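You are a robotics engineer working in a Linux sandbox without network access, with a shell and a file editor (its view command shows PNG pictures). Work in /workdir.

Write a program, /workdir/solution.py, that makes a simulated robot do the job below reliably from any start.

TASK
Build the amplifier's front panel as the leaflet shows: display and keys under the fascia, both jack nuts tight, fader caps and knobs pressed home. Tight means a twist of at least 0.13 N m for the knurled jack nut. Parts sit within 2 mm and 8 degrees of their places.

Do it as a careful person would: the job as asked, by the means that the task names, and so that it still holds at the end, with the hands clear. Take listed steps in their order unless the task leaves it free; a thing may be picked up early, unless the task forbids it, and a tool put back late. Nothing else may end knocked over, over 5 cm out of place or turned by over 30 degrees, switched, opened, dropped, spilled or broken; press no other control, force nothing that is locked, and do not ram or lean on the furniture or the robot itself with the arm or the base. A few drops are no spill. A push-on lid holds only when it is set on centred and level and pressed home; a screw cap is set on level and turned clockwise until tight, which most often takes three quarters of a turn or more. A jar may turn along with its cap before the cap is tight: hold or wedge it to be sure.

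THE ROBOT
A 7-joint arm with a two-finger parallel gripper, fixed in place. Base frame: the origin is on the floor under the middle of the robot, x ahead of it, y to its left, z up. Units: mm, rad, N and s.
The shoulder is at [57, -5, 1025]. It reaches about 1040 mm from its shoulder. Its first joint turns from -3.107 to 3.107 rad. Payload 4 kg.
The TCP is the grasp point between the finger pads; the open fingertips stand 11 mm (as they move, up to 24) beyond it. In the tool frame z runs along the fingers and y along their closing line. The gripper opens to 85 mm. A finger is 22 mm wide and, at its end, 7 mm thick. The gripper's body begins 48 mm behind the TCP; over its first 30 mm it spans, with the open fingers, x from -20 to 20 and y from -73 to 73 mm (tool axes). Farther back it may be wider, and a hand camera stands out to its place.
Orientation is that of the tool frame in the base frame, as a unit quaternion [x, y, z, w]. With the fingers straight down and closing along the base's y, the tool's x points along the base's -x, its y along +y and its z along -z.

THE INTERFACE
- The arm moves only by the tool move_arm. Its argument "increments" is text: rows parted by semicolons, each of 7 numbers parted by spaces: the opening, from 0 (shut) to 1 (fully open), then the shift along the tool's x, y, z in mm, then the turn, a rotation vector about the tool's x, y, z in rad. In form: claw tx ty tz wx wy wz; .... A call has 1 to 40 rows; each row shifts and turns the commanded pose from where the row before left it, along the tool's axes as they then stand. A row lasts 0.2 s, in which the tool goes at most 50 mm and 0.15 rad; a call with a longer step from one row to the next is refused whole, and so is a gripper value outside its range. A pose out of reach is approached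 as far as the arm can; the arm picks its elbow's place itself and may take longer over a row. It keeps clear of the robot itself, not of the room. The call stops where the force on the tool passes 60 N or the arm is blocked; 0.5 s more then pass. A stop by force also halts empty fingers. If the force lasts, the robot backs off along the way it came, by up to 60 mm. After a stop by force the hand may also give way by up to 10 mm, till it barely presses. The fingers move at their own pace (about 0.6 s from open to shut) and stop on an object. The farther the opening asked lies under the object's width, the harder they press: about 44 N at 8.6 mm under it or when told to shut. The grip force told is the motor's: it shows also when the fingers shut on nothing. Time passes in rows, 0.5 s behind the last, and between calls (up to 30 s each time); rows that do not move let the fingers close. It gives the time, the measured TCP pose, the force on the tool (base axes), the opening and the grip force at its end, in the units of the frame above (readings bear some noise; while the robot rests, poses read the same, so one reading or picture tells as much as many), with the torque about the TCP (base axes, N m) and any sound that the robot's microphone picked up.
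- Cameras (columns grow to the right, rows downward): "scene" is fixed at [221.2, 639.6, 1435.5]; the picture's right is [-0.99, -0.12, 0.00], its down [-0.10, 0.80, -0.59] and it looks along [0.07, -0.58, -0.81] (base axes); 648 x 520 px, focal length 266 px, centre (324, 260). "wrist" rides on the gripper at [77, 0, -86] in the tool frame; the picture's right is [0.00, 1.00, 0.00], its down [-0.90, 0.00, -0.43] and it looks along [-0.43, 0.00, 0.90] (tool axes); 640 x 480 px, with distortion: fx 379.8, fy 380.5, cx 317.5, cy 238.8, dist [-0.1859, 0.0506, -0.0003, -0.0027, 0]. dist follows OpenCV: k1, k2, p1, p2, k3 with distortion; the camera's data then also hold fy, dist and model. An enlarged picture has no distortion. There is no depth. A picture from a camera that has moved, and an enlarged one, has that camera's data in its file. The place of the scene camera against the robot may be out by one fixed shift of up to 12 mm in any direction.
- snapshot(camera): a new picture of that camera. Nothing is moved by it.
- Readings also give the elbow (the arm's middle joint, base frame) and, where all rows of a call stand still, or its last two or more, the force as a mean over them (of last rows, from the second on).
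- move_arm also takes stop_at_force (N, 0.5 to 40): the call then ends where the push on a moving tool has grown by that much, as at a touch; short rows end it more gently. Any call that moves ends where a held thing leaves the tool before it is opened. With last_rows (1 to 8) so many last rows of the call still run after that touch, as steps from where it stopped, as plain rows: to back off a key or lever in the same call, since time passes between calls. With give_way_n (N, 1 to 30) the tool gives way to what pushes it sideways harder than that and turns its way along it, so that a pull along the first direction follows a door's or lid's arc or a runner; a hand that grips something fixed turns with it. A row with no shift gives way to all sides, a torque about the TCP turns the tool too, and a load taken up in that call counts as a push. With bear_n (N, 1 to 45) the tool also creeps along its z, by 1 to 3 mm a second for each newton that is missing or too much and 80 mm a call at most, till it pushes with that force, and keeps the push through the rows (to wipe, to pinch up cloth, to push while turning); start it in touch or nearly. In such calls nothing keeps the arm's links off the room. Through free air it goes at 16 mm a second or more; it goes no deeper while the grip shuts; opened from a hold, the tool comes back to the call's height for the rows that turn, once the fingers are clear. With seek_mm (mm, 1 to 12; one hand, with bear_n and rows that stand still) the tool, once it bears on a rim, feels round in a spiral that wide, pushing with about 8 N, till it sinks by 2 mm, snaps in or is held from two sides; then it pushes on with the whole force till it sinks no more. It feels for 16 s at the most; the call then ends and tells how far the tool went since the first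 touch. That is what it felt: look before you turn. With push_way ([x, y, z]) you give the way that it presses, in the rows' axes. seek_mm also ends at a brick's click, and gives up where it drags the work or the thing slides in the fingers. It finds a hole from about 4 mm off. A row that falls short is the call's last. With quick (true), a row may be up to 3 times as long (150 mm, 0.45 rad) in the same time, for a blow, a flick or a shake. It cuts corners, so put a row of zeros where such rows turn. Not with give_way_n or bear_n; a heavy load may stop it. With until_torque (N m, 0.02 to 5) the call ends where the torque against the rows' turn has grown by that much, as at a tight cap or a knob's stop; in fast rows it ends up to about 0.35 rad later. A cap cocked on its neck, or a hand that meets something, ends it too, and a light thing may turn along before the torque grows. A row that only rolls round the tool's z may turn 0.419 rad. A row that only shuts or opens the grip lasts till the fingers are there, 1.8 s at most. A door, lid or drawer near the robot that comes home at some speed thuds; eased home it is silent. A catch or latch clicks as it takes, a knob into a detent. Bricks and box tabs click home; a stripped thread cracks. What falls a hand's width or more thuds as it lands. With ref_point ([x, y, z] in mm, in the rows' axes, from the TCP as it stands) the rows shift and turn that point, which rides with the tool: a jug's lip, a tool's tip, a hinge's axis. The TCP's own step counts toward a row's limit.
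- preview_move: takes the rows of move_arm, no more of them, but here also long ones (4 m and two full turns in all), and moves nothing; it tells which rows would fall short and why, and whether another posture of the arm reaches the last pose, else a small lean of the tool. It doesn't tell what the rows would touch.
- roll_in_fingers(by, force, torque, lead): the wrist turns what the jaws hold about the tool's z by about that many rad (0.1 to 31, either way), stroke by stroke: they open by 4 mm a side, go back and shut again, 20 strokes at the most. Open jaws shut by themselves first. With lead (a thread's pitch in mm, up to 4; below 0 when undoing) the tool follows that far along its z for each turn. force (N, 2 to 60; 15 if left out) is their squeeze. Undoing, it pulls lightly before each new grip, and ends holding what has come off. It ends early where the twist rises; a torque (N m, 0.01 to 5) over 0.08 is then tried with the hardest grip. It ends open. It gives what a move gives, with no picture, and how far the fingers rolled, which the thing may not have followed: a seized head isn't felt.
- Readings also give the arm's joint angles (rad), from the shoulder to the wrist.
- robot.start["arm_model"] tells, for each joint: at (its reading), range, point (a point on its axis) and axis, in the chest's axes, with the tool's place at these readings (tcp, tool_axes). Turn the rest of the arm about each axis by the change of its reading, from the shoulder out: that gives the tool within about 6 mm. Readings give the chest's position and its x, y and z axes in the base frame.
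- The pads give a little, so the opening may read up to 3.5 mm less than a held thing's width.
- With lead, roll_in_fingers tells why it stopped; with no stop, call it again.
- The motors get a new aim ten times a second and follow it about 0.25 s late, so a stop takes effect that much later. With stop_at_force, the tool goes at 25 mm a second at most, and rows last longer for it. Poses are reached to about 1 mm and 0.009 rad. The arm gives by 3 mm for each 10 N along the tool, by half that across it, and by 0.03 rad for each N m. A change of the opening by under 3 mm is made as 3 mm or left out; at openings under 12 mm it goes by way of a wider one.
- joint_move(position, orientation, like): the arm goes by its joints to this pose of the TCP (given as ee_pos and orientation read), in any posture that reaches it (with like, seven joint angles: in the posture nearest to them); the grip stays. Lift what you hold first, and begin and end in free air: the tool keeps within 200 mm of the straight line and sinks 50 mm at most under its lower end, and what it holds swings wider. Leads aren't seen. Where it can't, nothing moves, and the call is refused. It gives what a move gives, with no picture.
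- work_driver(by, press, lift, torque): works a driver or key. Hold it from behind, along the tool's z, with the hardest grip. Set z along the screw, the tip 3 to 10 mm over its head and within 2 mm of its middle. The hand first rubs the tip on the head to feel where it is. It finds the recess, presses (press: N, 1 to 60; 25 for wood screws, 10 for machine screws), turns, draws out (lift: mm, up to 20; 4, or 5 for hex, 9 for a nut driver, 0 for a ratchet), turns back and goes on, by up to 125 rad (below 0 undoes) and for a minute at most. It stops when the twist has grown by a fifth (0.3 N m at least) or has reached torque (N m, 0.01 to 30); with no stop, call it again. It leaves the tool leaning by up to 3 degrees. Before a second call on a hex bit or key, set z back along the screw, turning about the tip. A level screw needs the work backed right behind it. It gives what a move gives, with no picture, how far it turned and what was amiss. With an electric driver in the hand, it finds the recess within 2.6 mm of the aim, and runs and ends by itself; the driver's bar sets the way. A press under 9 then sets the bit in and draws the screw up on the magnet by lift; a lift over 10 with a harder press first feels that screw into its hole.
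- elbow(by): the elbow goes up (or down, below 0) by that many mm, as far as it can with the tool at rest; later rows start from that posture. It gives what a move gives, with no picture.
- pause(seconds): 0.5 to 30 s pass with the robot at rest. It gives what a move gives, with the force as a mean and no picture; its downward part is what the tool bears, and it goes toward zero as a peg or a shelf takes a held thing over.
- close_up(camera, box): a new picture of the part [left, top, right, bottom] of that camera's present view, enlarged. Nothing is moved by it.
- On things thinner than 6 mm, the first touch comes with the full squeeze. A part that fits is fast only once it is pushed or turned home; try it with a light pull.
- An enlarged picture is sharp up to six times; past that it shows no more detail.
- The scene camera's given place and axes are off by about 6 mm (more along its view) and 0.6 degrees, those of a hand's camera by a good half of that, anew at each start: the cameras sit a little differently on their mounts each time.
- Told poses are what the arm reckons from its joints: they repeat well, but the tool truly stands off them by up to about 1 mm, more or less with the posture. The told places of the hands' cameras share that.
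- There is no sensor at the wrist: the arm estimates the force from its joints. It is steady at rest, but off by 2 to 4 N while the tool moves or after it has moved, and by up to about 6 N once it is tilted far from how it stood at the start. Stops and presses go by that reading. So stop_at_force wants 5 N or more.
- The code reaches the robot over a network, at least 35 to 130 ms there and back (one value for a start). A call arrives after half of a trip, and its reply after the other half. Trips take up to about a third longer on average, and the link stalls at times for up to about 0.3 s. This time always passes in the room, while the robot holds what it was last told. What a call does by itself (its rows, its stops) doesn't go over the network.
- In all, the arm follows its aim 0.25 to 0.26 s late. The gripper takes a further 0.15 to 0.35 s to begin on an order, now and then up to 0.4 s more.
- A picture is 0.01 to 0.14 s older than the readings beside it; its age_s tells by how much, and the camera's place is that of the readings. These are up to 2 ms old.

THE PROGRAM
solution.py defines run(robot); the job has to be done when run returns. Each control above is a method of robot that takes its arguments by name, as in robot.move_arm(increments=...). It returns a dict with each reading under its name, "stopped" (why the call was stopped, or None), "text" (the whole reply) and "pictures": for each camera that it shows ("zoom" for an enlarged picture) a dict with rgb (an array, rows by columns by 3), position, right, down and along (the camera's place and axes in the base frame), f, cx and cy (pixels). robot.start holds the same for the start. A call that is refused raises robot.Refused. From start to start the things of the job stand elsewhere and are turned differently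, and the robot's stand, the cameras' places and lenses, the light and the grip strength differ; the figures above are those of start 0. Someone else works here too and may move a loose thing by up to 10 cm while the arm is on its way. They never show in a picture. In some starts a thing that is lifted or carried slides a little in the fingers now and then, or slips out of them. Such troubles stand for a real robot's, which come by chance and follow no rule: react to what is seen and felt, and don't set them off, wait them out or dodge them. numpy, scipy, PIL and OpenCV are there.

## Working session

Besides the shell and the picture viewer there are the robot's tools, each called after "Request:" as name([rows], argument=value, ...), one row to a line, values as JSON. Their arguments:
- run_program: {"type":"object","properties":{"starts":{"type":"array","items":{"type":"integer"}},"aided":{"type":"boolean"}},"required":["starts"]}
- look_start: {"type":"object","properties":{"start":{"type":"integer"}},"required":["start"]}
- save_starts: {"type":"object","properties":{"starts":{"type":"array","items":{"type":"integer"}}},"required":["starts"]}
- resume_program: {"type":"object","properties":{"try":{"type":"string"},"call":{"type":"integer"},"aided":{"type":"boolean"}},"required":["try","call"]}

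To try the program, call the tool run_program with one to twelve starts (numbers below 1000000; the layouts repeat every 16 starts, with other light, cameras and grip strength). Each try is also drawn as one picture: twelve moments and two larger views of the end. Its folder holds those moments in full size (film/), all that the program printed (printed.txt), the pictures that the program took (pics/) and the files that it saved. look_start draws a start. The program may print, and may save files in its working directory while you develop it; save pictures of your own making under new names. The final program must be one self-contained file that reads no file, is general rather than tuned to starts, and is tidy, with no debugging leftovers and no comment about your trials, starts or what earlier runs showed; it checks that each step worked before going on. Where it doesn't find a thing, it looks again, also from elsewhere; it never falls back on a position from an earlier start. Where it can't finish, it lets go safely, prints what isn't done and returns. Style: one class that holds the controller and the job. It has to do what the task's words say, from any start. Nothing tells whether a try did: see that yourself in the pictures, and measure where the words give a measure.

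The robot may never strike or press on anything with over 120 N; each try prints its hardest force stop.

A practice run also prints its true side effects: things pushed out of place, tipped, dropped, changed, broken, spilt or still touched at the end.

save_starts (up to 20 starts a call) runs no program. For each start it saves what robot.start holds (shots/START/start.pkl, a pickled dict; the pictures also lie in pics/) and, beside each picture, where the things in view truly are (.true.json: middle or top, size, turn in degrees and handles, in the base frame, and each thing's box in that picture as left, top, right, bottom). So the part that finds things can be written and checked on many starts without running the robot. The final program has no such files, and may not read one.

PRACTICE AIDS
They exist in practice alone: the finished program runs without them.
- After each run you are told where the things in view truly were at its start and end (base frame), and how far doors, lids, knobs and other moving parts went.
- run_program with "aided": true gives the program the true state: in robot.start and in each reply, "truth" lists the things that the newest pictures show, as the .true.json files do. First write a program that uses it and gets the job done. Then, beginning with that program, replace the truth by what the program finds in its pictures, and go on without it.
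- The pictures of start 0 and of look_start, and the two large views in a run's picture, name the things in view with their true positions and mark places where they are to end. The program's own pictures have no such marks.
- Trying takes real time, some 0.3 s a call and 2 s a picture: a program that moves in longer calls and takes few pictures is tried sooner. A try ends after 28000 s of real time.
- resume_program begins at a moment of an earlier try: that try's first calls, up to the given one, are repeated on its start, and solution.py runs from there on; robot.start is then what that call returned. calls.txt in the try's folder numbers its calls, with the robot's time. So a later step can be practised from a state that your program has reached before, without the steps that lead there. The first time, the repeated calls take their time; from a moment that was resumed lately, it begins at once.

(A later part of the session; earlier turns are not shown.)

View /workdir/pics/scenes1.png

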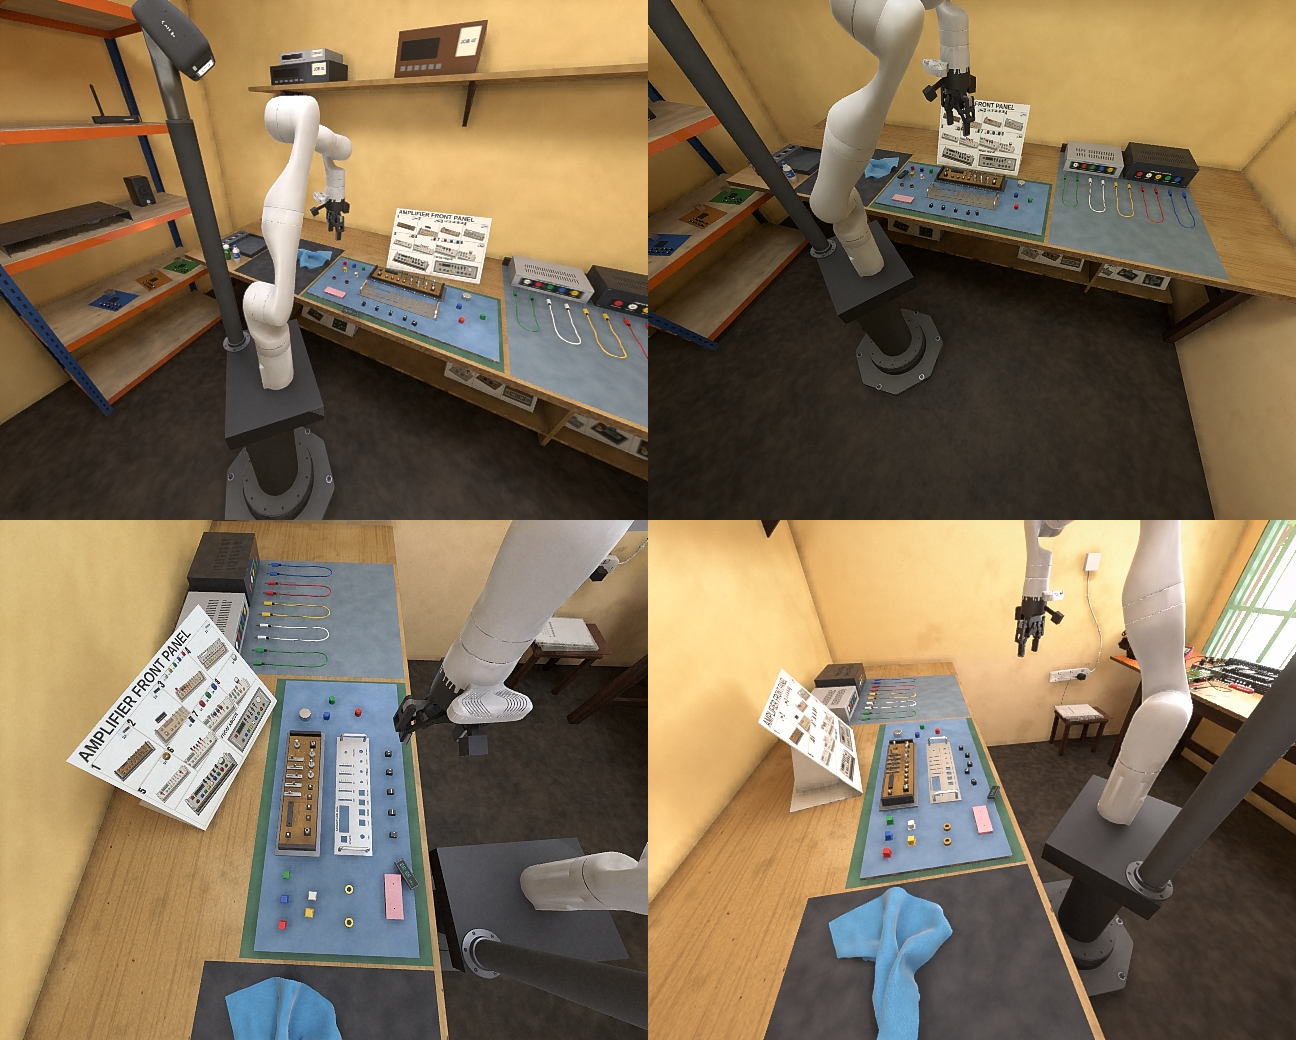

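View /workdir/pics/scenes2.png

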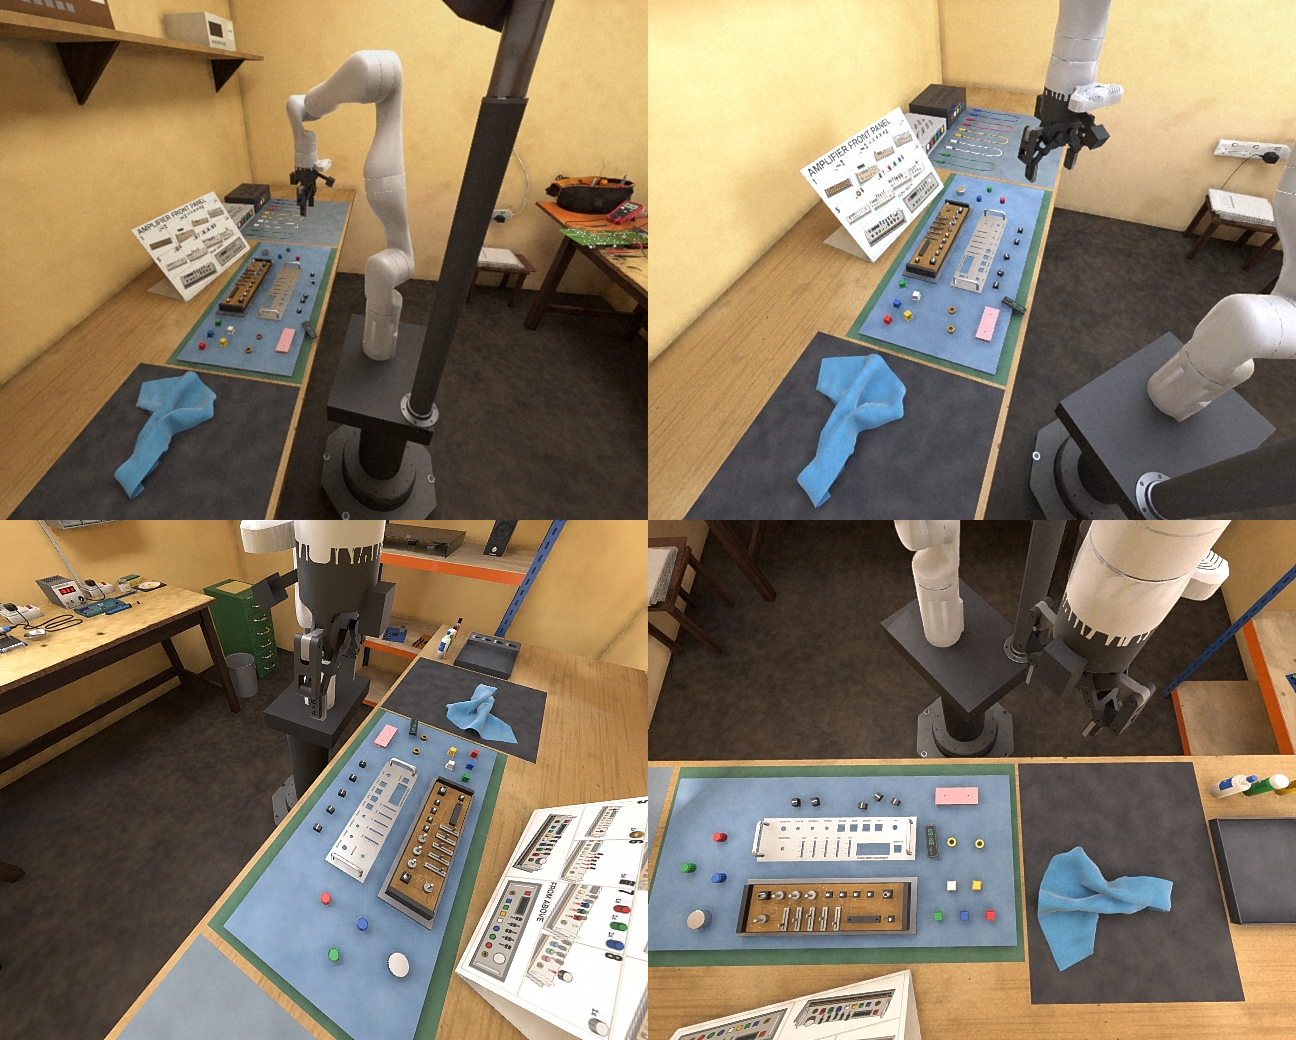

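View /workdir/pics/scenes3.png

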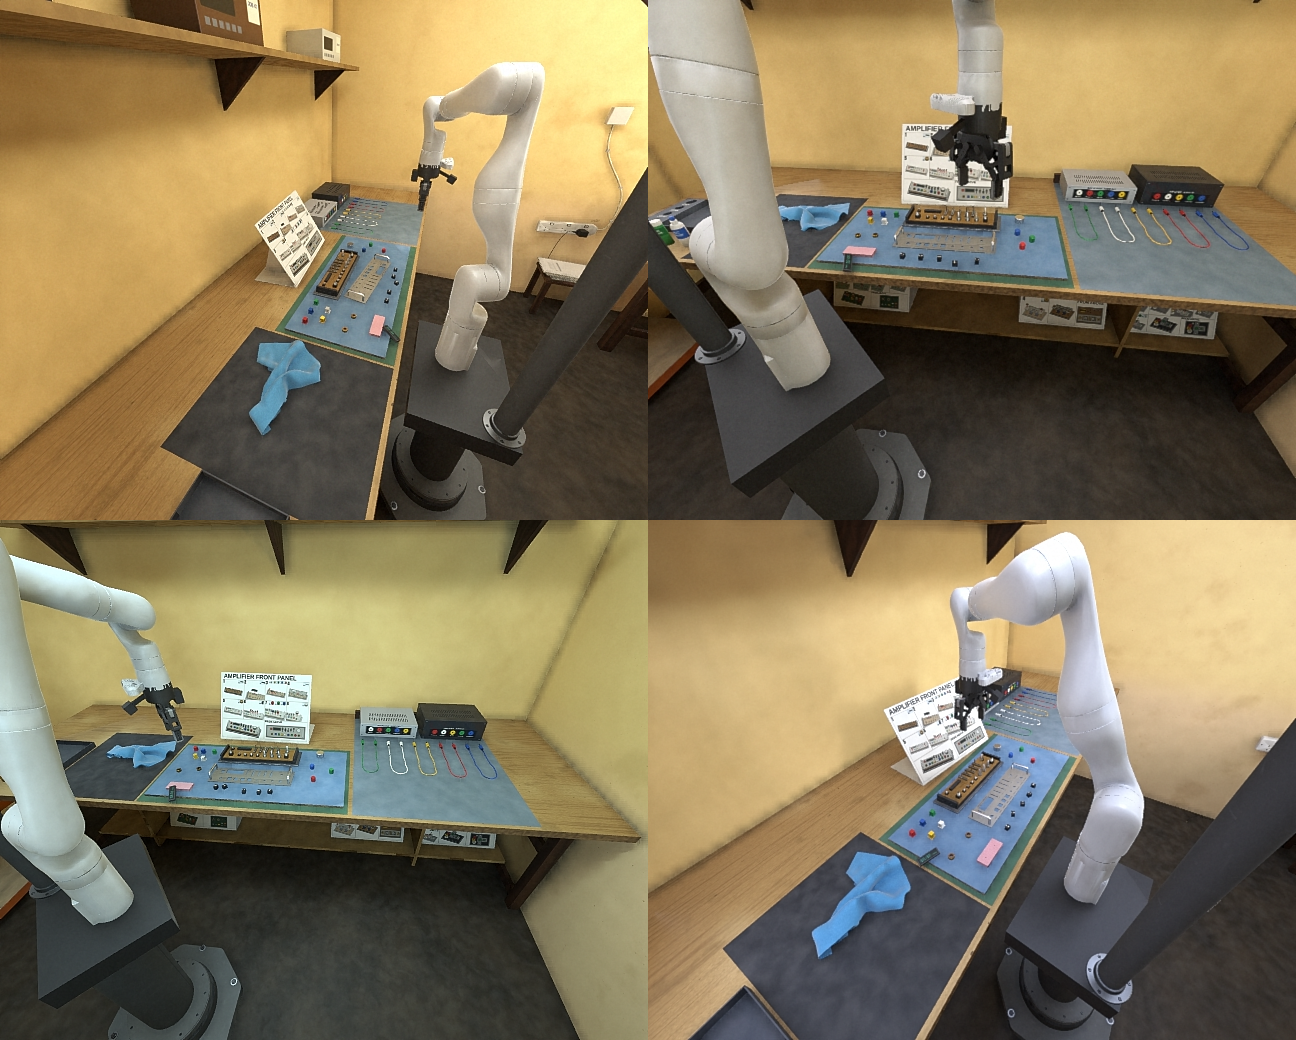

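```bash
mkdir -p /workdir/dev; cd /workdir; cat > dev/base.py <<'EOF'
import numpy as np, pickle, cv2, math
from scipy.spatial.transform import Rotation as Rot
np.set_printoptions(precision=2, suppress=True, linewidth=200)

def Rz(a):
    c,s=math.cos(a),math.sin(a); return np.array([[c,-s,0],[s,c,0],[0,0,1.]])

class Dev:
    def __init__(s, robot):
        s.r=robot; s.last=robot.start; s.claw=min(1.0,robot.start['width']/85.); s.log=[]
    @property
    def p(s): return np.array(s.last['ee_pos'],float)
    @property
    def R(s): return Rot.from_quat(s.last['orientation']).as_matrix()
    def rows(s,p,R,step=40,turn=0.14,claw=None,p0=None,R0=None):
        if claw is None: claw=s.claw
        if p0 is None: p0,R0=s.p,s.R
        w=Rot.from_matrix(R0.T@R).as_rotvec()
        n=max(1,int(math.ceil(max(np.linalg.norm(p-p0)/step,np.linalg.norm(w)/turn))))
        out=[]
        for i in range(n):
            Ri=R0@Rot.from_rotvec(w*i/n).as_matrix()
            out.append([claw,*(Ri.T@(p-p0)/n),*(w/n)])
        return out
    def send(s,rows,**k):
        for i in range(0,len(rows),40):
            s.last=s.r.move_arm(increments='; '.join(' '.join('%.5f'%v for v in r) for r in rows[i:i+40]),**k)
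            if s.last['stopped']: print('STOPPED',s.last['stopped']); break
        s.claw=rows[-1][0]
        return s.last
    def go(s,p,R,claw=None,step=40,**k):
        p=np.array(p,float)
        return s.send(s.rows(p,R,step=step,claw=claw),**k)
    def snap(s,cam='wrist'):
        r=s.r.snapshot(camera=cam); return r
    def zoom(s,box,cam='wrist'):
        return s.r.close_up(camera=cam,box=box)
EOF
cat > dev/e1.py <<'EOF'
def run(robot):
    d=Dev(robot)
    T=robot.start['truth']
    print(T)
    f=[t for t in T if t['name']=='fascia plate'][0]
    yaw=math.radians(f['yaw']); B=Rz(yaw); o=np.array([*f['centre'][:2],749.])+B@[0,35,0]
    def W(u,v,z): return o+B@np.array([u,v,z],float)
    def tool(a=0,pitch=0):
        R0=B@Rz(a)@np.array([[0,-1,0],[-1,0,0],[0,0,-1.]])
        return R0@Rot.from_rotvec([0,pitch,0]).as_matrix()
    r=d.go(W(0,0,230),tool(0,-0.6)); print(r.keys()); print(r['text']); print(r['pictures'].keys())
    r=d.snap(); print(r.keys()); print(r['text']); print(r['truth'])
    r=d.zoom([160,60,480,300]); print(r['text']); print({k:v for k,v in r['pictures']['zoom'].items() if k!='rgb'}, r['pictures']['zoom']['rgb'].shape)
    r=d.go(W(0,150,200),tool(0,0.44)); print(r['text'])
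    r=d.snap(); print(r['truth'])
    for u in (-110,0,110):
        r=d.go(W(u,145,110),tool(0,0.44)); print(r['text'])
        r=d.snap(); print(r['truth'])
EOF
cat dev/base.py dev/e1.py > solution.py
```

```text
(no output)
```

Request:
run_program(starts=[5], aided=true)

```text
start 5: the program ran to its end; ended at 7 s after 11 calls; force stops 0; side effects: none; picture: runs/003_start5/film.png
truly, at the start (base frame, mm): fascia plate middle [529.0, 132.0, 766.0], turned -51.0 degrees; display module middle [383.0, 434.0, 758.0], turned 31.0 degrees; key cap middle [448.0, 466.0, 758.0], turned -56.0 degrees; key cap middle [480.0, 428.0, 758.0], turned -51.0 degrees; key cap middle [512.0, 389.0, 758.0], turned -46.0 degrees; key cap middle [422.0, 412.0, 758.0], turned -56.0 degrees; key cap middle [453.0, 374.0, 758.0], turned -51.0 degrees; knurled jack nut middle [346.0, 370.0, 753.0], turned -51.0 degrees; knurled jack nut middle [380.0, 334.0, 753.0], turned 22.0 degrees; fader cap middle [386.0, 156.0, 756.0], turned -55.0 degrees; fader cap middle [421.0, 114.0, 756.0], turned -51.0 degrees; fader cap middle [456.0, 71.0, 756.0], turned -47.0 degrees; fader cap middle [491.0, 29.0, 756.0], turned -55.0 degrees; fader cap middle [519.0, 5.0, 756.0], turned 154.0 degrees; tone knob middle [730.0, 6.0, 758.0], turned -51.0 degrees; tone knob middle [756.0, -57.0, 758.0], turned -51.0 degrees
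truly, at the end (base frame, mm): fascia plate middle [529.0, 132.0, 766.0], turned -51.0 degrees; display module middle [383.0, 434.0, 758.0], turned 31.0 degrees; key cap middle [448.0, 466.0, 758.0], turned -56.0 degrees; key cap middle [480.0, 428.0, 758.0], turned -51.0 degrees; key cap middle [512.0, 389.0, 758.0], turned -46.0 degrees; key cap middle [422.0, 412.0, 758.0], turned -56.0 degrees; key cap middle [453.0, 374.0, 758.0], turned -51.0 degrees; knurled jack nut middle [380.0, 334.0, 753.0], turned 22.0 degrees; tone knob middle [730.0, 6.0, 758.0], turned -51.0 degrees; tone knob middle [678.0, -57.0, 758.0], turned -51.0 degrees; volume knob middle [804.0, 56.0, 759.0], turned 156.0 degrees; control board middle [630.0, 214.0, 776.0], turned -51.0 degrees; front panel leaflet middle [789.0, 359.0, 873.0], turned -49.0 degrees; blue job board middle [556.0, 154.0, 749.0], turned -51.0 degrees
29.7]
orientation: [-0.329, 0.939, -0.034, -0.094]
force: [-1.4, -0.5, 0.4]
torque: [-0.06, -0.21, 0.17]
width: 85.2
finger_force: 0.2
joint angles: [0.225, 1.306, -1.665, 0.51, 1.504, 2.047, 3.054]
elbow: [456.9, 77.9, 1141.1]
out of reach, approached as far as the arm can: row 1 (row 1: joint 6, 7 at its end (1 is at the shoulder); short by 38.0 mm and 0.052 rad)
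joints allow a turn about the tool's z of: [6.109, 0.0]
chest position: [0.1, -0.0, 1024.8]
chest axes: [[1.0, 0.0, 0.0], [0.0, 1.0, 0.0], [0.0, 0.0, 1.0]]
[{'name': 'fascia plate', 'centre': [529.0, 132.0, 766.0], 'size': [320.0, 88.0, 35.0], 'yaw': -51.0, 'tilt': 0, 'foot_top_z': [749.0, 784.0]}, {'name': 'display module', 'centre': [383.0, 434.0, 758.0], 'size': [66.0, 22.0, 17.0], 'yaw': 31.0, 'tilt': 0, 'foot_top_z': [749.0, 766.0]}, {'name': 'key cap', 'centre': [448.0, 466.0, 758.0], 'size': [17.0, 17.0, 18.0], 'yaw': -56.0, 'tilt': 0, 'foot_top_z': [749.0, 767.0]}, {'name': 'key cap', 'centre': [480.0, 428.0, 758.0], 'size': [17.0, 17.0, 18.0], 'yaw': -51.0, 'tilt': 0, 'foot_top_z': [749.0, 767.0]}, {'name': 'key cap', 'centre': [512.0, 389.0, 758.0], 'size': [17.0, 17.0, 18.0], 'yaw': -46.0, 'tilt': 0, 'foot_top_z': [749.0, 767.0]}, {'name': 'key cap', 'centre': [422.0, 412.0, 758.0], 'size': [17.0, 17.0, 18.0], 'yaw': -56.0, 'tilt': 0, 'foot_top_z': [749.0, 767.0]}, {'name': 'key cap', 'centre': [453.0, 374.0, 758.0], 'size': [17.0, 17.0, 18.0], 'yaw': -51.0, 'tilt': 0, 'foot_top_z': [749.0, 767.0]}, {'name': 'knurled jack nut', 'centre': [380.0, 334.0, 753.0], 'size': [18.0, 18.0, 9.0], 'yaw': 22.0, 'tilt': 0, 'foot_top_z': [749.0, 758.0]}, {'name': 'tone knob', 'centre': [730.0, 6.0, 758.0], 'size': [18.0, 18.0, 19.0], 'yaw': -51.0, 'tilt': 0, 'foot_top_z': [749.0, 768.0]}, {'name': 'tone knob', 'centre': [678.0, -57.0, 758.0], 'size': [18.0, 18.0, 19.0], 'yaw': -51.0, 'tilt': 0, 'foot_top_z': [749.0, 768.0]}, {'name': 'volume knob', 'centre': [804.0, 56.0, 759.0], 'size': [32.0, 32.0, 20.0], 'yaw': 156.0, 'tilt': 0, 'foot_top_z': [749.0, 769.0]}, {'name': 'control board', 'centre': [630.0, 214.0, 776.0], 'size': [336.0, 104.0, 55.0], 'yaw': -51.0, 'tilt': 0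, 'foot_top_z': [749.0, 804.0]}, {'name': 'front panel leaflet', 'centre': [789.0, 359.0, 873.0], 'size': [420.0, 193.0, 265.0], 'yaw': -49.0, 'tilt': 0, 'foot_top_z': [740.0, 1005.0]}, {'name': 'blue job board', 'centre': [556.0, 154.0, 749.0], 'size': [720.0, 340.0, 19.0], 'yaw': -51.0, 'tilt': 0, 'foot_top_z': [740.0, 759.0]}]
```

```bash
cd /workdir; ls -R runs/003_start5; cat runs/003_start5/calls.txt; grep -v "^\[{" runs/003_start5/printed.txt | cut -c1-400
```

```text
runs/003_start5:
calls.txt
film
film.png
pics
printed.txt
solution.py

runs/003_start5/film:
00_0s.png
01_0s.png
02_0s.png
03_6s.png
04_6s.png
05_6s.png
06_6s.png
07_6s.png
08_6s.png
09_7s.png
10_7s.png
11_7s.png

runs/003_start5/pics:
000_scene.json
000_scene.png
000_wrist.json
000_wrist.png
002_wrist.json
002_wrist.png
003_zoom.json
003_zoom.png
005_wrist.json
005_wrist.png
008_wrist.json
008_wrist.png
010_wrist.json
010_wrist.png
012_wrist.json
012_wrist.png
1 2.0 s move_arm
2 2.1 s snapshot
3 2.1 s close_up
4 4.2 s move_arm
5 4.3 s snapshot
6 5.6 s move_arm
7 5.6 s snapshot
8 6.4 s move_arm
9 6.5 s snapshot
10 7.3 s move_arm
11 7.4 s snapshot
dict_keys(['stopped', 'text', 'clock', 'ee_pos', 'orientation', 'force', 'torque', 'width', 'finger_force', 'joint angles', 'elbow', "joints allow a turn about the tool's z of", 'chest position', 'chest axes', 'truth', 'pictures'])
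clock: 2.0
ee_pos: [555.7, 154.2, 978.5]
orientation: [-0.317, 0.902, 0.098, 0.277]
force: [0.7, -1.3, 1.0]
torque: [0.25, 0.11, 0.4]
width: 85.2
finger_force: 0.1
joint angles: [-0.766, 0.846, -1.546, 1.93, 1.189, 0.78, 2.597]
elbow: [276.1, -223.9, 1307.8]
joints allow a turn about the tool's z of: [6.283, -0.524]
chest position: [0.1, -0.0, 1024.8]
chest axes: [[1.0, 0.0, 0.0], [0.0, 1.0, 0.0], [0.0, 0.0, 1.0]]
dict_keys([])
dict_keys(['stopped', 'text', 'taken', 'truth', 'pictures'])
taken
1.85 times; it has an f, cx and cy of its own
{'position': array([ 468.6,   84.3, 1007.1]), 'right': array([-0.63,  0.78,  0.  ]), 'down': array([0.4 , 0.32, 0.86]), 'along': array([ 0.67,  0.54, -0.51]), 'f': 702.3, 'cx': 312.5, 'cy': 360.1, 'age_s': 0.128} (480, 640, 3)
clock: 4.2
ee_pos: [637.9, 221.0, 958.3]
orientation: [-0.335, 0.94, -0.022, -0.061]
force: [-0.7, -0.9, 1.2]
torque: [0.11, -0.17, 0.17]
width: 85.2
finger_force: 0.0
joint angles: [0.126, 1.229, -1.574, 0.606, 1.363, 1.981, 3.061]
elbow: [453.1, 37.9, 1171.8]
out of reach, approached as far as the arm can: row 6 (row 6: joint 7 at its end (1 is at the shoulder); short by 7.0 mm and 0.052 rad)
joints allow a turn about the tool's z of: [6.283, 0.0]
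chest position: [0.1, -0.0, 1024.8]
chest axes: [[1.0, 0.0, 0.0], [0.0, 1.0, 0.0], [0.0, 0.0, 1.0]]
clock: 5.6
ee_pos: [626.4, 247.8, 932.7]
orientation: [-0.329, 0.939, -0.034, -0.094]
force: [-0.2, -2.0, 1.0]
torque: [0.25, -0.1, 0.06]
width: 85.2
finger_force: 0.0
joint angles: [0.232, 1.302, -1.665, 0.503, 1.506, 2.053, 3.056]
elbow: [456.0, 81.0, 1143.1]
out of reach, approached as far as the arm can: row 2 (row 2: joint 6, 7 at its end (1 is at the shoulder); short by 38.0 mm and 0.087 rad)
joints allow a turn about the tool's z of: [6.109, 0.0]
chest position: [0.1, -0.0, 1024.8]
chest axes: [[1.0, 0.0, 0.0], [0.0, 1.0, 0.0], [0.0, 0.0, 1.0]]
clock: 6.4
ee_pos: [626.9, 246.5, 930.7]
orientation: [-0.33, 0.939, -0.034, -0.094]
force: [-1.1, -0.4, 0.3]
torque: [-0.01, -0.22, 0.09]
width: 85.2
finger_force: 0.0
joint angles: [0.225, 1.304, -1.665, 0.513, 1.503, 2.047, 3.053]
elbow: [457.1, 78.1, 1142.0]
out of reach, approached as far as the arm can: row 1 (row 1: joint 6, 7 at its end (1 is at the shoulder); short by 26.0 mm and 0.07 rad)
joints allow a turn about the tool's z of: [6.109, 0.0]
chest position: [0.1, -0.0, 1024.8]
chest axes: [[1.0, 0.0, 0.0], [0.0, 1.0, 0.0], [0.0, 0.0, 1.0]]
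clock: 7.3
ee_pos: [627.7, 246.0, 929.7]
orientation: [-0.329, 0.939, -0.034, -0.094]
force: [-1.4, -0.5, 0.4]
torque: [-0.06, -0.21, 0.17]
width: 85.2
finger_force: 0.2
joint angles: [0.225, 1.306, -1.665, 0.51, 1.504, 2.047, 3.054]
elbow: [456.9, 77.9, 1141.1]
out of reach, approached as far as the arm can: row 1 (row 1: joint 6, 7 at its end (1 is at the shoulder); short by 38.0 mm and 0.052 rad)
joints allow a turn about the tool's z of: [6.109, 0.0]
chest position: [0.1, -0.0, 1024.8]
chest axes: [[1.0, 0.0, 0.0], [0.0, 1.0, 0.0], [0.0, 0.0, 1.0]]
```

View /workdir/runs/003_start5/pics/002_wrist.png

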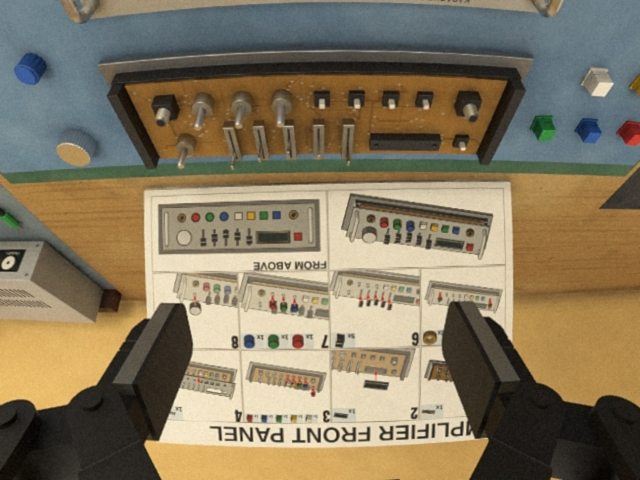

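View /workdir/runs/003_start5/pics/005_wrist.png

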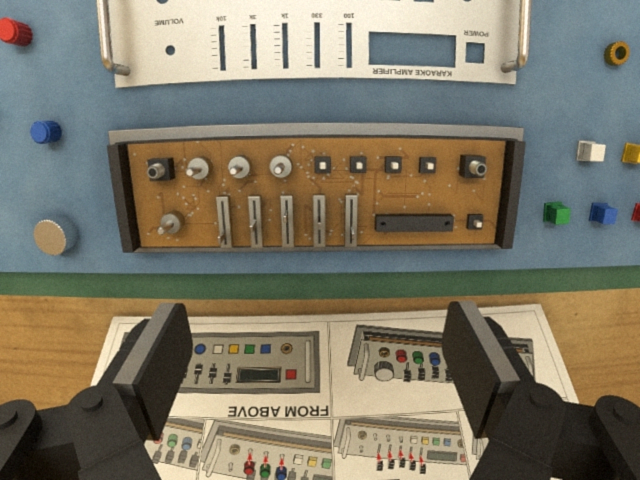

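```bash
cd /workdir; cat >> dev/base.py <<'EOF'

class Kin:
    def __init__(s, start):
        m=start['arm_model']; s.at=np.array(m['at']); s.rng=np.array(m['range'])
        C=np.array(start['chest axes']).T; c=np.array(start['chest position'])
        s.pt=np.array(m['point'])@C.T+c; s.ax=np.array(m['axis'])@C.T; s.ax/=np.linalg.norm(s.ax,axis=1)[:,None]
        s.tcp=C@np.array(m['tcp'])+c; s.R0=Rot.from_matrix(C@np.array(m['tool_axes']).T).as_matrix()
    def fk(s,q):
        R=np.eye(3); t=np.zeros(3)
        for i in range(7):
            Ri=Rot.from_rotvec(s.ax[i]*(q[i]-s.at[i])).as_matrix()
            t=t+R@(s.pt[i]-Ri@s.pt[i]); R=R@Ri
        return R@s.tcp+t, R@s.R0
    def ik(s,p,R,q0=None):
        from scipy.optimize import least_squares
        if q0 is None:
            az=math.atan2(p[1]-s.pt[0][1],p[0]-s.pt[0][0]); look=math.atan2(-R[1,0],-R[0,0])
            j7=(math.pi-(az-look)+math.pi)%(2*math.pi)-math.pi
            q0=np.array([az,0.7,0,1.4,0,1.0,j7])
        q0=np.clip(q0,s.rng[:,0]+1e-3,s.rng[:,1]-1e-3)
        def res(q):
            pp,RR=s.fk(q)
            return np.r_[(pp-p)/100,Rot.from_matrix(R.T@RR).as_rotvec(),0.01*q[2]]
        o=least_squares(res,q0,bounds=(s.rng[:,0],s.rng[:,1]))
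        return o.x,np.linalg.norm(o.fun[:6])

def jgo(d,k,p,R):
    q,e=k.ik(np.array(p,float),R)
    if e>0.01: print('ik poor',q,e)
    d.last=d.r.joint_move(position=[float(x) for x in p],orientation=[float(x) for x in Rot.from_matrix(R).as_quat()],like=[float(x) for x in q])
    return d.last
def brief(r):
    return ' '.join(f'{k}={r[k]}' for k in ('clock','ee_pos','orientation','force','torque','width','finger_force','joint angles','stopped') if k in r)
EOF
cat > dev/e2.py <<'EOF'
def run(robot):
    d=Dev(robot); k=Kin(robot.start)
    T=robot.start['truth']
    f=[t for t in T if t['name']=='fascia plate'][0]
    yaw=math.radians(f['yaw']); B=Rz(yaw); o=np.array([*f['centre'][:2],749.])+B@[0,35,0]
    def W(u,v,z): return o+B@np.array([u,v,z],float)
    def tool(a=0,pitch=0):
        R0=B@Rz(a)@np.array([[0,-1,0],[-1,0,0],[0,0,-1.]])
        return R0@Rot.from_rotvec([0,pitch,0]).as_matrix()
    r=d.go(W(0,0,260),tool(0,-0.85)); print(brief(r))
    d.snap()
    for b in ([320,190,520,340],[130,190,330,340],[320,70,520,220],[130,70,330,220]): d.zoom(b)
    r=jgo(d,k,W(0,60,250),tool(math.pi,0.3)); print(r['text'])
    d.snap()
    for u in (-110,0,110):
        r=d.go(W(u,75,130),tool(math.pi,0.0)); print(brief(r))
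        d.snap()
        d.zoom([160,60,480,300])
    for u in (110,0,-110):
        r=d.go(W(u,-55,130),tool(math.pi,0.0)); print(brief(r))
        d.snap()
EOF
cat dev/base.py dev/e2.py > solution.py
```

```text
(no output)
```

Request:
run_program(starts=[5], aided=true)

```text
start 5: the program ran to its end; ended at 18 s after 23 calls; force stops 0; side effects: none; picture: runs/004_start5/film.png
truly, at the start (base frame, mm): fascia plate middle [529.0, 132.0, 766.0], turned -51.0 degrees; display module middle [383.0, 434.0, 758.0], turned 31.0 degrees; key cap middle [448.0, 466.0, 758.0], turned -56.0 degrees; key cap middle [480.0, 428.0, 758.0], turned -51.0 degrees; key cap middle [512.0, 389.0, 758.0], turned -46.0 degrees; key cap middle [422.0, 412.0, 758.0], turned -56.0 degrees; key cap middle [453.0, 374.0, 758.0], turned -51.0 degrees; knurled jack nut middle [346.0, 370.0, 753.0], turned -51.0 degrees; knurled jack nut middle [380.0, 334.0, 753.0], turned 22.0 degrees; fader cap middle [386.0, 156.0, 756.0], turned -55.0 degrees; fader cap middle [421.0, 114.0, 756.0], turned -51.0 degrees; fader cap middle [456.0, 71.0, 756.0], turned -47.0 degrees; fader cap middle [491.0, 29.0, 756.0], turned -55.0 degrees; fader cap middle [519.0, 5.0, 756.0], turned 154.0 degrees; tone knob middle [730.0, 6.0, 758.0], turned -51.0 degrees; tone knob middle [756.0, -57.0, 758.0], turned -51.0 degrees
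truly, at the end (base frame, mm): fascia plate middle [529.0, 132.0, 766.0], turned -51.0 degrees; display module middle [383.0, 434.0, 758.0], turned 31.0 degrees; key cap middle [422.0, 412.0, 758.0], turned -56.0 degrees; key cap middle [453.0, 374.0, 758.0], turned -51.0 degrees; knurled jack nut middle [346.0, 370.0, 753.0], turned -51.0 degrees; knurled jack nut middle [380.0, 334.0, 753.0], turned 22.0 degrees; fader cap middle [386.0, 156.0, 756.0], turned -55.0 degrees; fader cap middle [421.0, 114.0, 756.0], turned -51.0 degrees; fader cap middle [456.0, 71.0, 756.0], turned -47.0 degrees; fader cap middle [491.0, 29.0, 756.0], turned -55.0 degrees; fader cap middle [519.0, 5.0, 756.0], turned 154.0 degrees; tone knob middle [730.0, 6.0, 758.0], turned -51.0 degrees; volume knob middle [804.0, 56.0, 759.0], turned 156.0 degrees; blue job board middle [556.0, 154.0, 749.0], turned -51.0 degrees; control board middle [630.0, 214.0, 776.0], turned -51.0 degrees; front panel leaflet middle [789.0, 359.0, 873.0], turned -49.0 degrees
clock=2.3 ee_pos=[556.3, 154.0, 1009.3] orientation=[-0.303, 0.86, 0.137, 0.387] force=[0.2, -0.9, -1.1] torque=[0.23, -0.13, 0.12] width=85.2 finger_force=0.1 joint angles=[-0.935, 0.764, -1.527, 2.1, 1.456, 0.417, 2.361] stopped=None
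clock: 9.1
ee_pos: [602.7, 191.7, 999.6]
orientation: [0.932, 0.329, 0.142, -0.049]
force: [-0.2, -1.9, -1.2]
torque: [0.42, -0.17, 0.21]
width: 85.2
finger_force: 0.0
joint angles: [0.26, 0.476, -0.023, 1.431, -0.127, 0.958, 0.457]
elbow: [248.1, 43.9, 1398.8]
chest position: [0.1, -0.0, 1024.8]
chest axes: [[1.0, 0.0, 0.0], [0.0, 1.0, 0.0], [0.0, 0.0, 1.0]]
clock=10.8 ee_pos=[545.5, 286.0, 877.9] orientation=[0.942, 0.335, -0.002, 0.0] force=[-1.3, -0.6, 0.2] torque=[0.01, -0.28, 0.15] width=85.2 finger_force=0.0 joint angles=[0.543, 0.747, 0.024, 1.307, -0.017, 1.091, 0.168] stopped=None
clock=12.1 ee_pos=[613.4, 202.3, 880.0] orientation=[0.942, 0.336, -0.001, -0.003] force=[-1.1, -1.0, -0.8] torque=[0.13, -0.11, 0.08] width=85.2 finger_force=0.0 joint angles=[0.353, 0.803, 0.016, 1.187, -0.019, 1.155, 0.353] stopped=None
clock=13.4 ee_pos=[683.4, 115.0, 879.2] orientation=[0.943, 0.332, 0.001, 0.0] force=[0.1, -1.0, -0.6] torque=[0.2, 0.04, 0.04] width=85.2 finger_force=0.1 joint angles=[0.188, 0.913, 0.017, 0.958, -0.016, 1.269, 0.504] stopped=None
clock=15.1 ee_pos=[582.4, 34.1, 879.1] orientation=[0.944, 0.331, 0.003, 0.002] force=[-1.1, -0.3, -0.4] torque=[0.01, -0.17, 0.1] width=85.2 finger_force=0.0 joint angles=[0.084, 0.656, 0.031, 1.484, -0.021, 0.997, 0.63] stopped=None
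clock=16.3 ee_pos=[513.2, 119.6, 879.7] orientation=[0.942, 0.335, -0.002, 0.003] force=[0.2, -0.6, -0.1] torque=[0.07, -0.06, 0.0] width=85.2 finger_force=0.1 joint angles=[0.274, 0.555, 0.021, 1.679, -0.007, 0.911, 0.431] stopped=None
clock=17.7 ee_pos=[444.2, 205.0, 879.6] orientation=[0.942, 0.335, 0.0, 0.001] force=[-0.5, -2.0, -0.1] torque=[0.29, -0.19, -0.01] width=85.2 finger_force=0.1 joint angles=[0.489, 0.49, 0.002, 1.798, 0.0, 0.852, 0.195] stopped=None
```

```bash
cd /workdir; ls runs/004_start5/pics/*.png; python3 -c "
from PIL import Image
import glob
fs=sorted(glob.glob('runs/004_start5/pics/*zoom.png'))[:4]
W=Image.new('RGB',(1280,960))
for i,f in enumerate(fs):
    W.paste(Image.open(f).rotate(180),((i%2)*640,(i//2)*480))
W.save('pics/leaflet.png')
"
```

```text
runs/004_start5/pics/000_scene.png
runs/004_start5/pics/000_wrist.png
runs/004_start5/pics/002_wrist.png
runs/004_start5/pics/003_zoom.png
runs/004_start5/pics/004_zoom.png
runs/004_start5/pics/005_zoom.png
runs/004_start5/pics/006_zoom.png
runs/004_start5/pics/009_wrist.png
runs/004_start5/pics/011_wrist.png
runs/004_start5/pics/012_zoom.png
runs/004_start5/pics/014_wrist.png
runs/004_start5/pics/015_zoom.png
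runs/004_start5/pics/017_wrist.png
runs/004_start5/pics/018_zoom.png
runs/004_start5/pics/021_wrist.png
runs/004_start5/pics/023_wrist.png
runs/004_start5/pics/025_wrist.png
```

View /workdir/pics/leaflet.png

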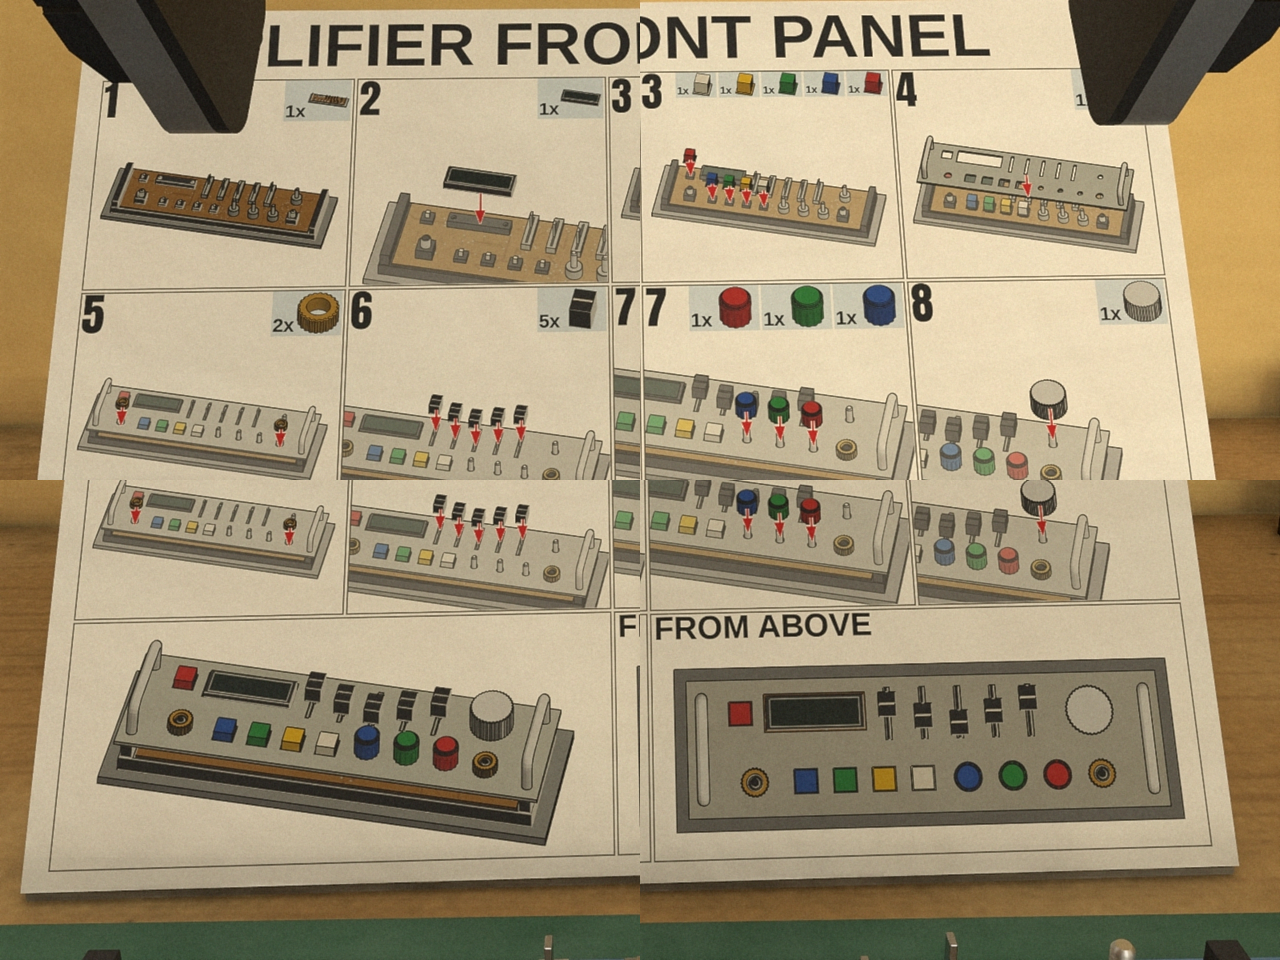

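```bash
cd /workdir; cat > dev/mont.py <<'EOF'
import sys
from PIL import Image
out=sys.argv[1]; cols=int(sys.argv[2]); fs=sys.argv[3:]
ims=[Image.open(f).convert('RGB') for f in fs]
w=max(i.width for i in ims); h=max(i.height for i in ims)
W=Image.new('RGB',(w*cols,h*((len(ims)+cols-1)//cols)))
for i,m in enumerate(ims): W.paste(m,((i%cols)*w,(i//cols)*h))
W.save(out)
EOF
P=runs/004_start5/pics; python3 dev/mont.py pics/m.png 2 $P/012_zoom.png $P/015_zoom.png $P/018_zoom.png $P/014_wrist.png;  python3 dev/mont.py pics/m2.png 2 $P/009_wrist.png $P/021_wrist.png $P/023_wrist.png $P/025_wrist.png
```

```text
(no output)
```

View /workdir/pics/m.png

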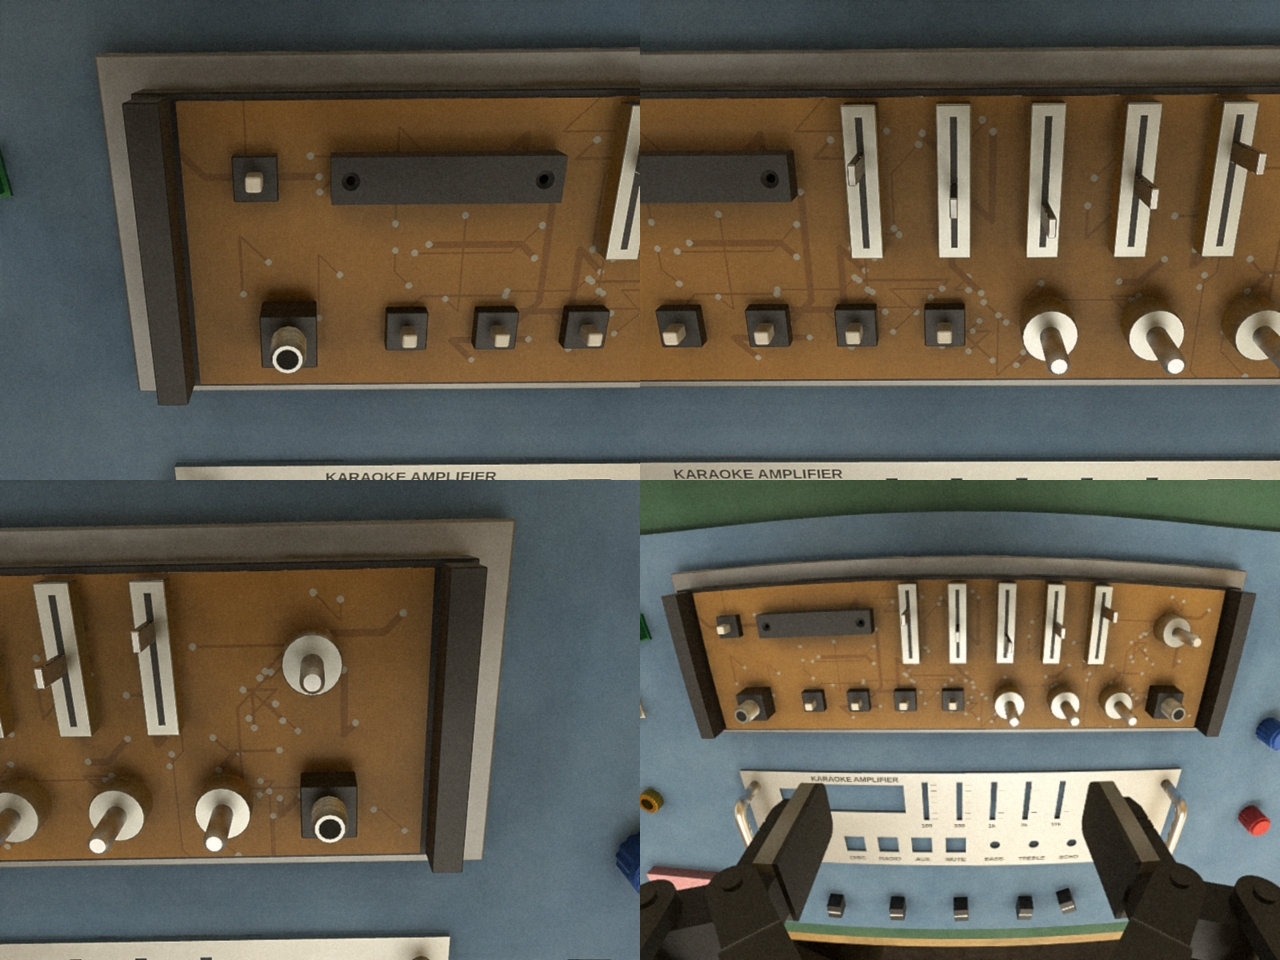

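View /workdir/pics/m2.png

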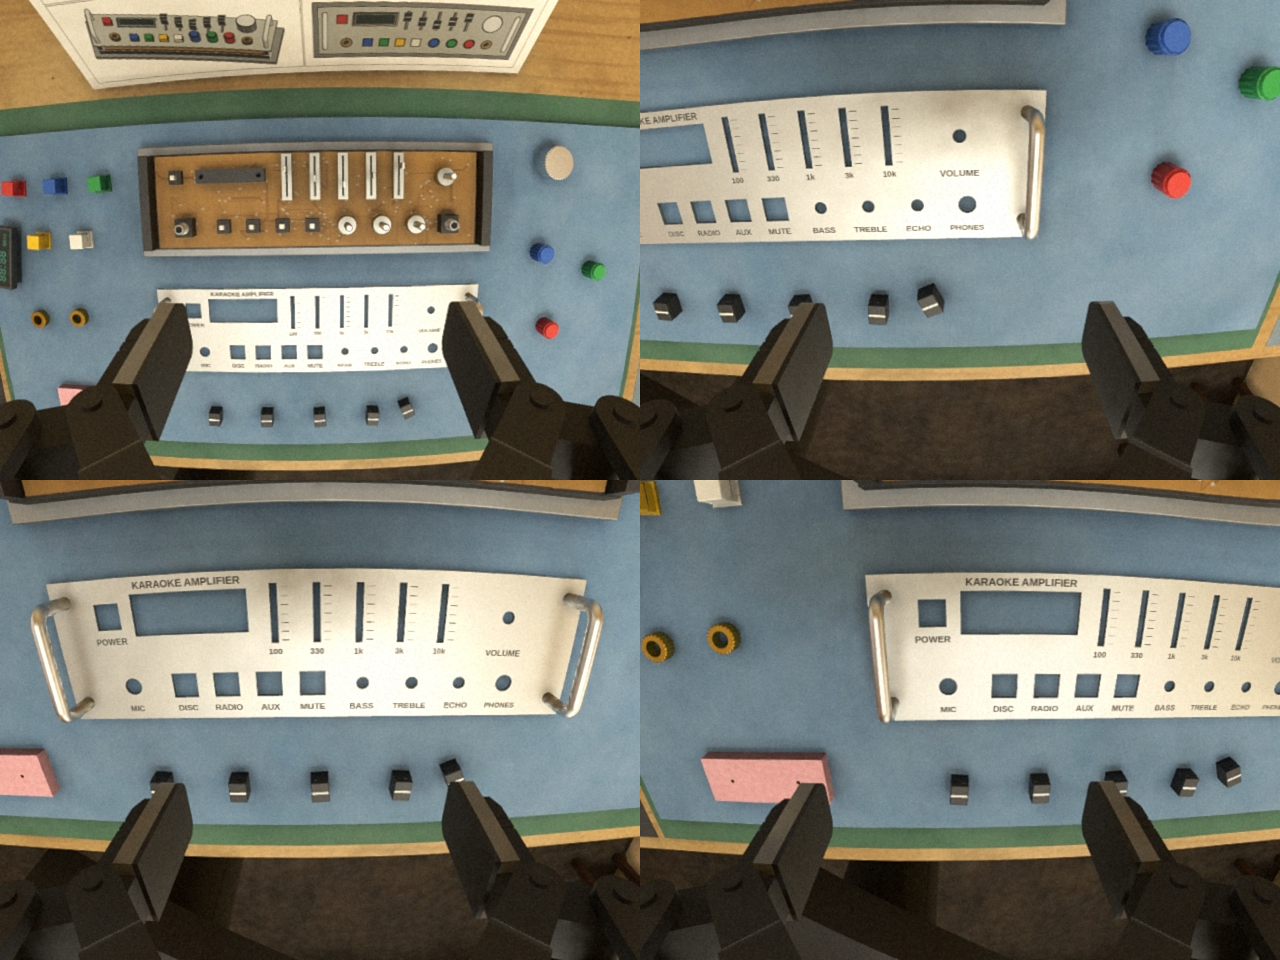

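```bash
cd /workdir; cat > dev/e3.py <<'EOF'
def run(robot):
    d=Dev(robot); k=Kin(robot.start)
    T=robot.start['truth']
    f=[t for t in T if t['name']=='fascia plate'][0]
    yaw=math.radians(f['yaw']); B=Rz(yaw); o=np.array([*f['centre'][:2],749.])+B@[0,35,0]
    def W(u,v,z): return o+B@np.array([u,v,z],float)
    def tool(a=0,pitch=0):
        R0=B@Rz(a)@np.array([[0,-1,0],[-1,0,0],[0,0,-1.]])
        return R0@Rot.from_rotvec([0,pitch,0]).as_matrix()
    data=[]
    def shot(box=None,tag=''):
        r=d.snap() if box is None else d.zoom(box)
        pic=list(r['pictures'].values())[0]
        data.append(dict(pic=pic,p=d.p,q=d.last['orientation'],w=d.last['width'],j=d.last['joint angles'],box=box,tag=tag))
    def err(p,R,tag=''):
        print(tag,'err',d.R.T@(d.p-p),Rot.from_matrix(R.T@d.R).as_rotvec()*1000,'F',d.last['force'],d.last['clock'])
    p,R=W(0,75,150),tool(math.pi)
    jgo(d,k,p,R); err(p,R,'joint')
    for i in range(3):
        d.send([[1,0,0,0,0,0,0]]); err(p,R,'zero')
    d.last=robot.pause(seconds=2); err(p,R,'pause')
    for i in range(4):
        d.send([[1,0.3,0,0,0,0,0]]); err(p,R,'x+.3')
    for i in range(4):
        d.send([[1,0,-0.3,0,0,0,0]]); err(p,R,'y-.3')
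    for i in range(3):
        d.send([[1,0,0,0,0,0,0.003]]); err(p,R,'rz')
    for i in range(4):
        d.go(p,R); err(p,R,'servo')
    for (u,v,z) in ((30,60,120),(-20,90,110),(0,75,150)):
        p=W(u,v,z)
        for i in range(4):
            d.go(p,R); err(p,R,'servo%d'%i)
        d.send([[1,0,0,0,0,0,0]]*3); err(p,R,'zero')
    for a in (0,0.8,1.57,2.4,-0.8,-1.57,-2.4):
        d.go(W(0,75,150),tool(math.pi+a)); shot(tag='roll')
    for u in (-120,-40,40,120):
        for a,v in ((-1.57,95),(0,75),(1.57,95)):
            d.go(W(u,v,90),tool(math.pi+a)); shot([120,0,520,300],'board')
    for u in (130,0,-130):
        for a,v in ((1.57,-35),(0,-55),(-1.57,-35)):
            d.go(W(u,v,80),tool(math.pi+a)); shot([120,0,520,300],'fascia')
    for pit in (-0.5,0.4):
        d.go(W(0,75,140),tool(math.pi,pit)); shot(tag='pitch')
    d.go(W(0,75,140),tool(math.pi))
    for rx in (-0.4,0.4):
        d.go(W(0,75,140),tool(math.pi)@Rot.from_rotvec([rx,0,0]).as_matrix()); shot(tag='tilt')
    pickle.dump(dict(data=data,B=B,o=o),open('data.pkl','wb'))
EOF
cat dev/base.py dev/e3.py > solution.py
```

```text
(no output)
```

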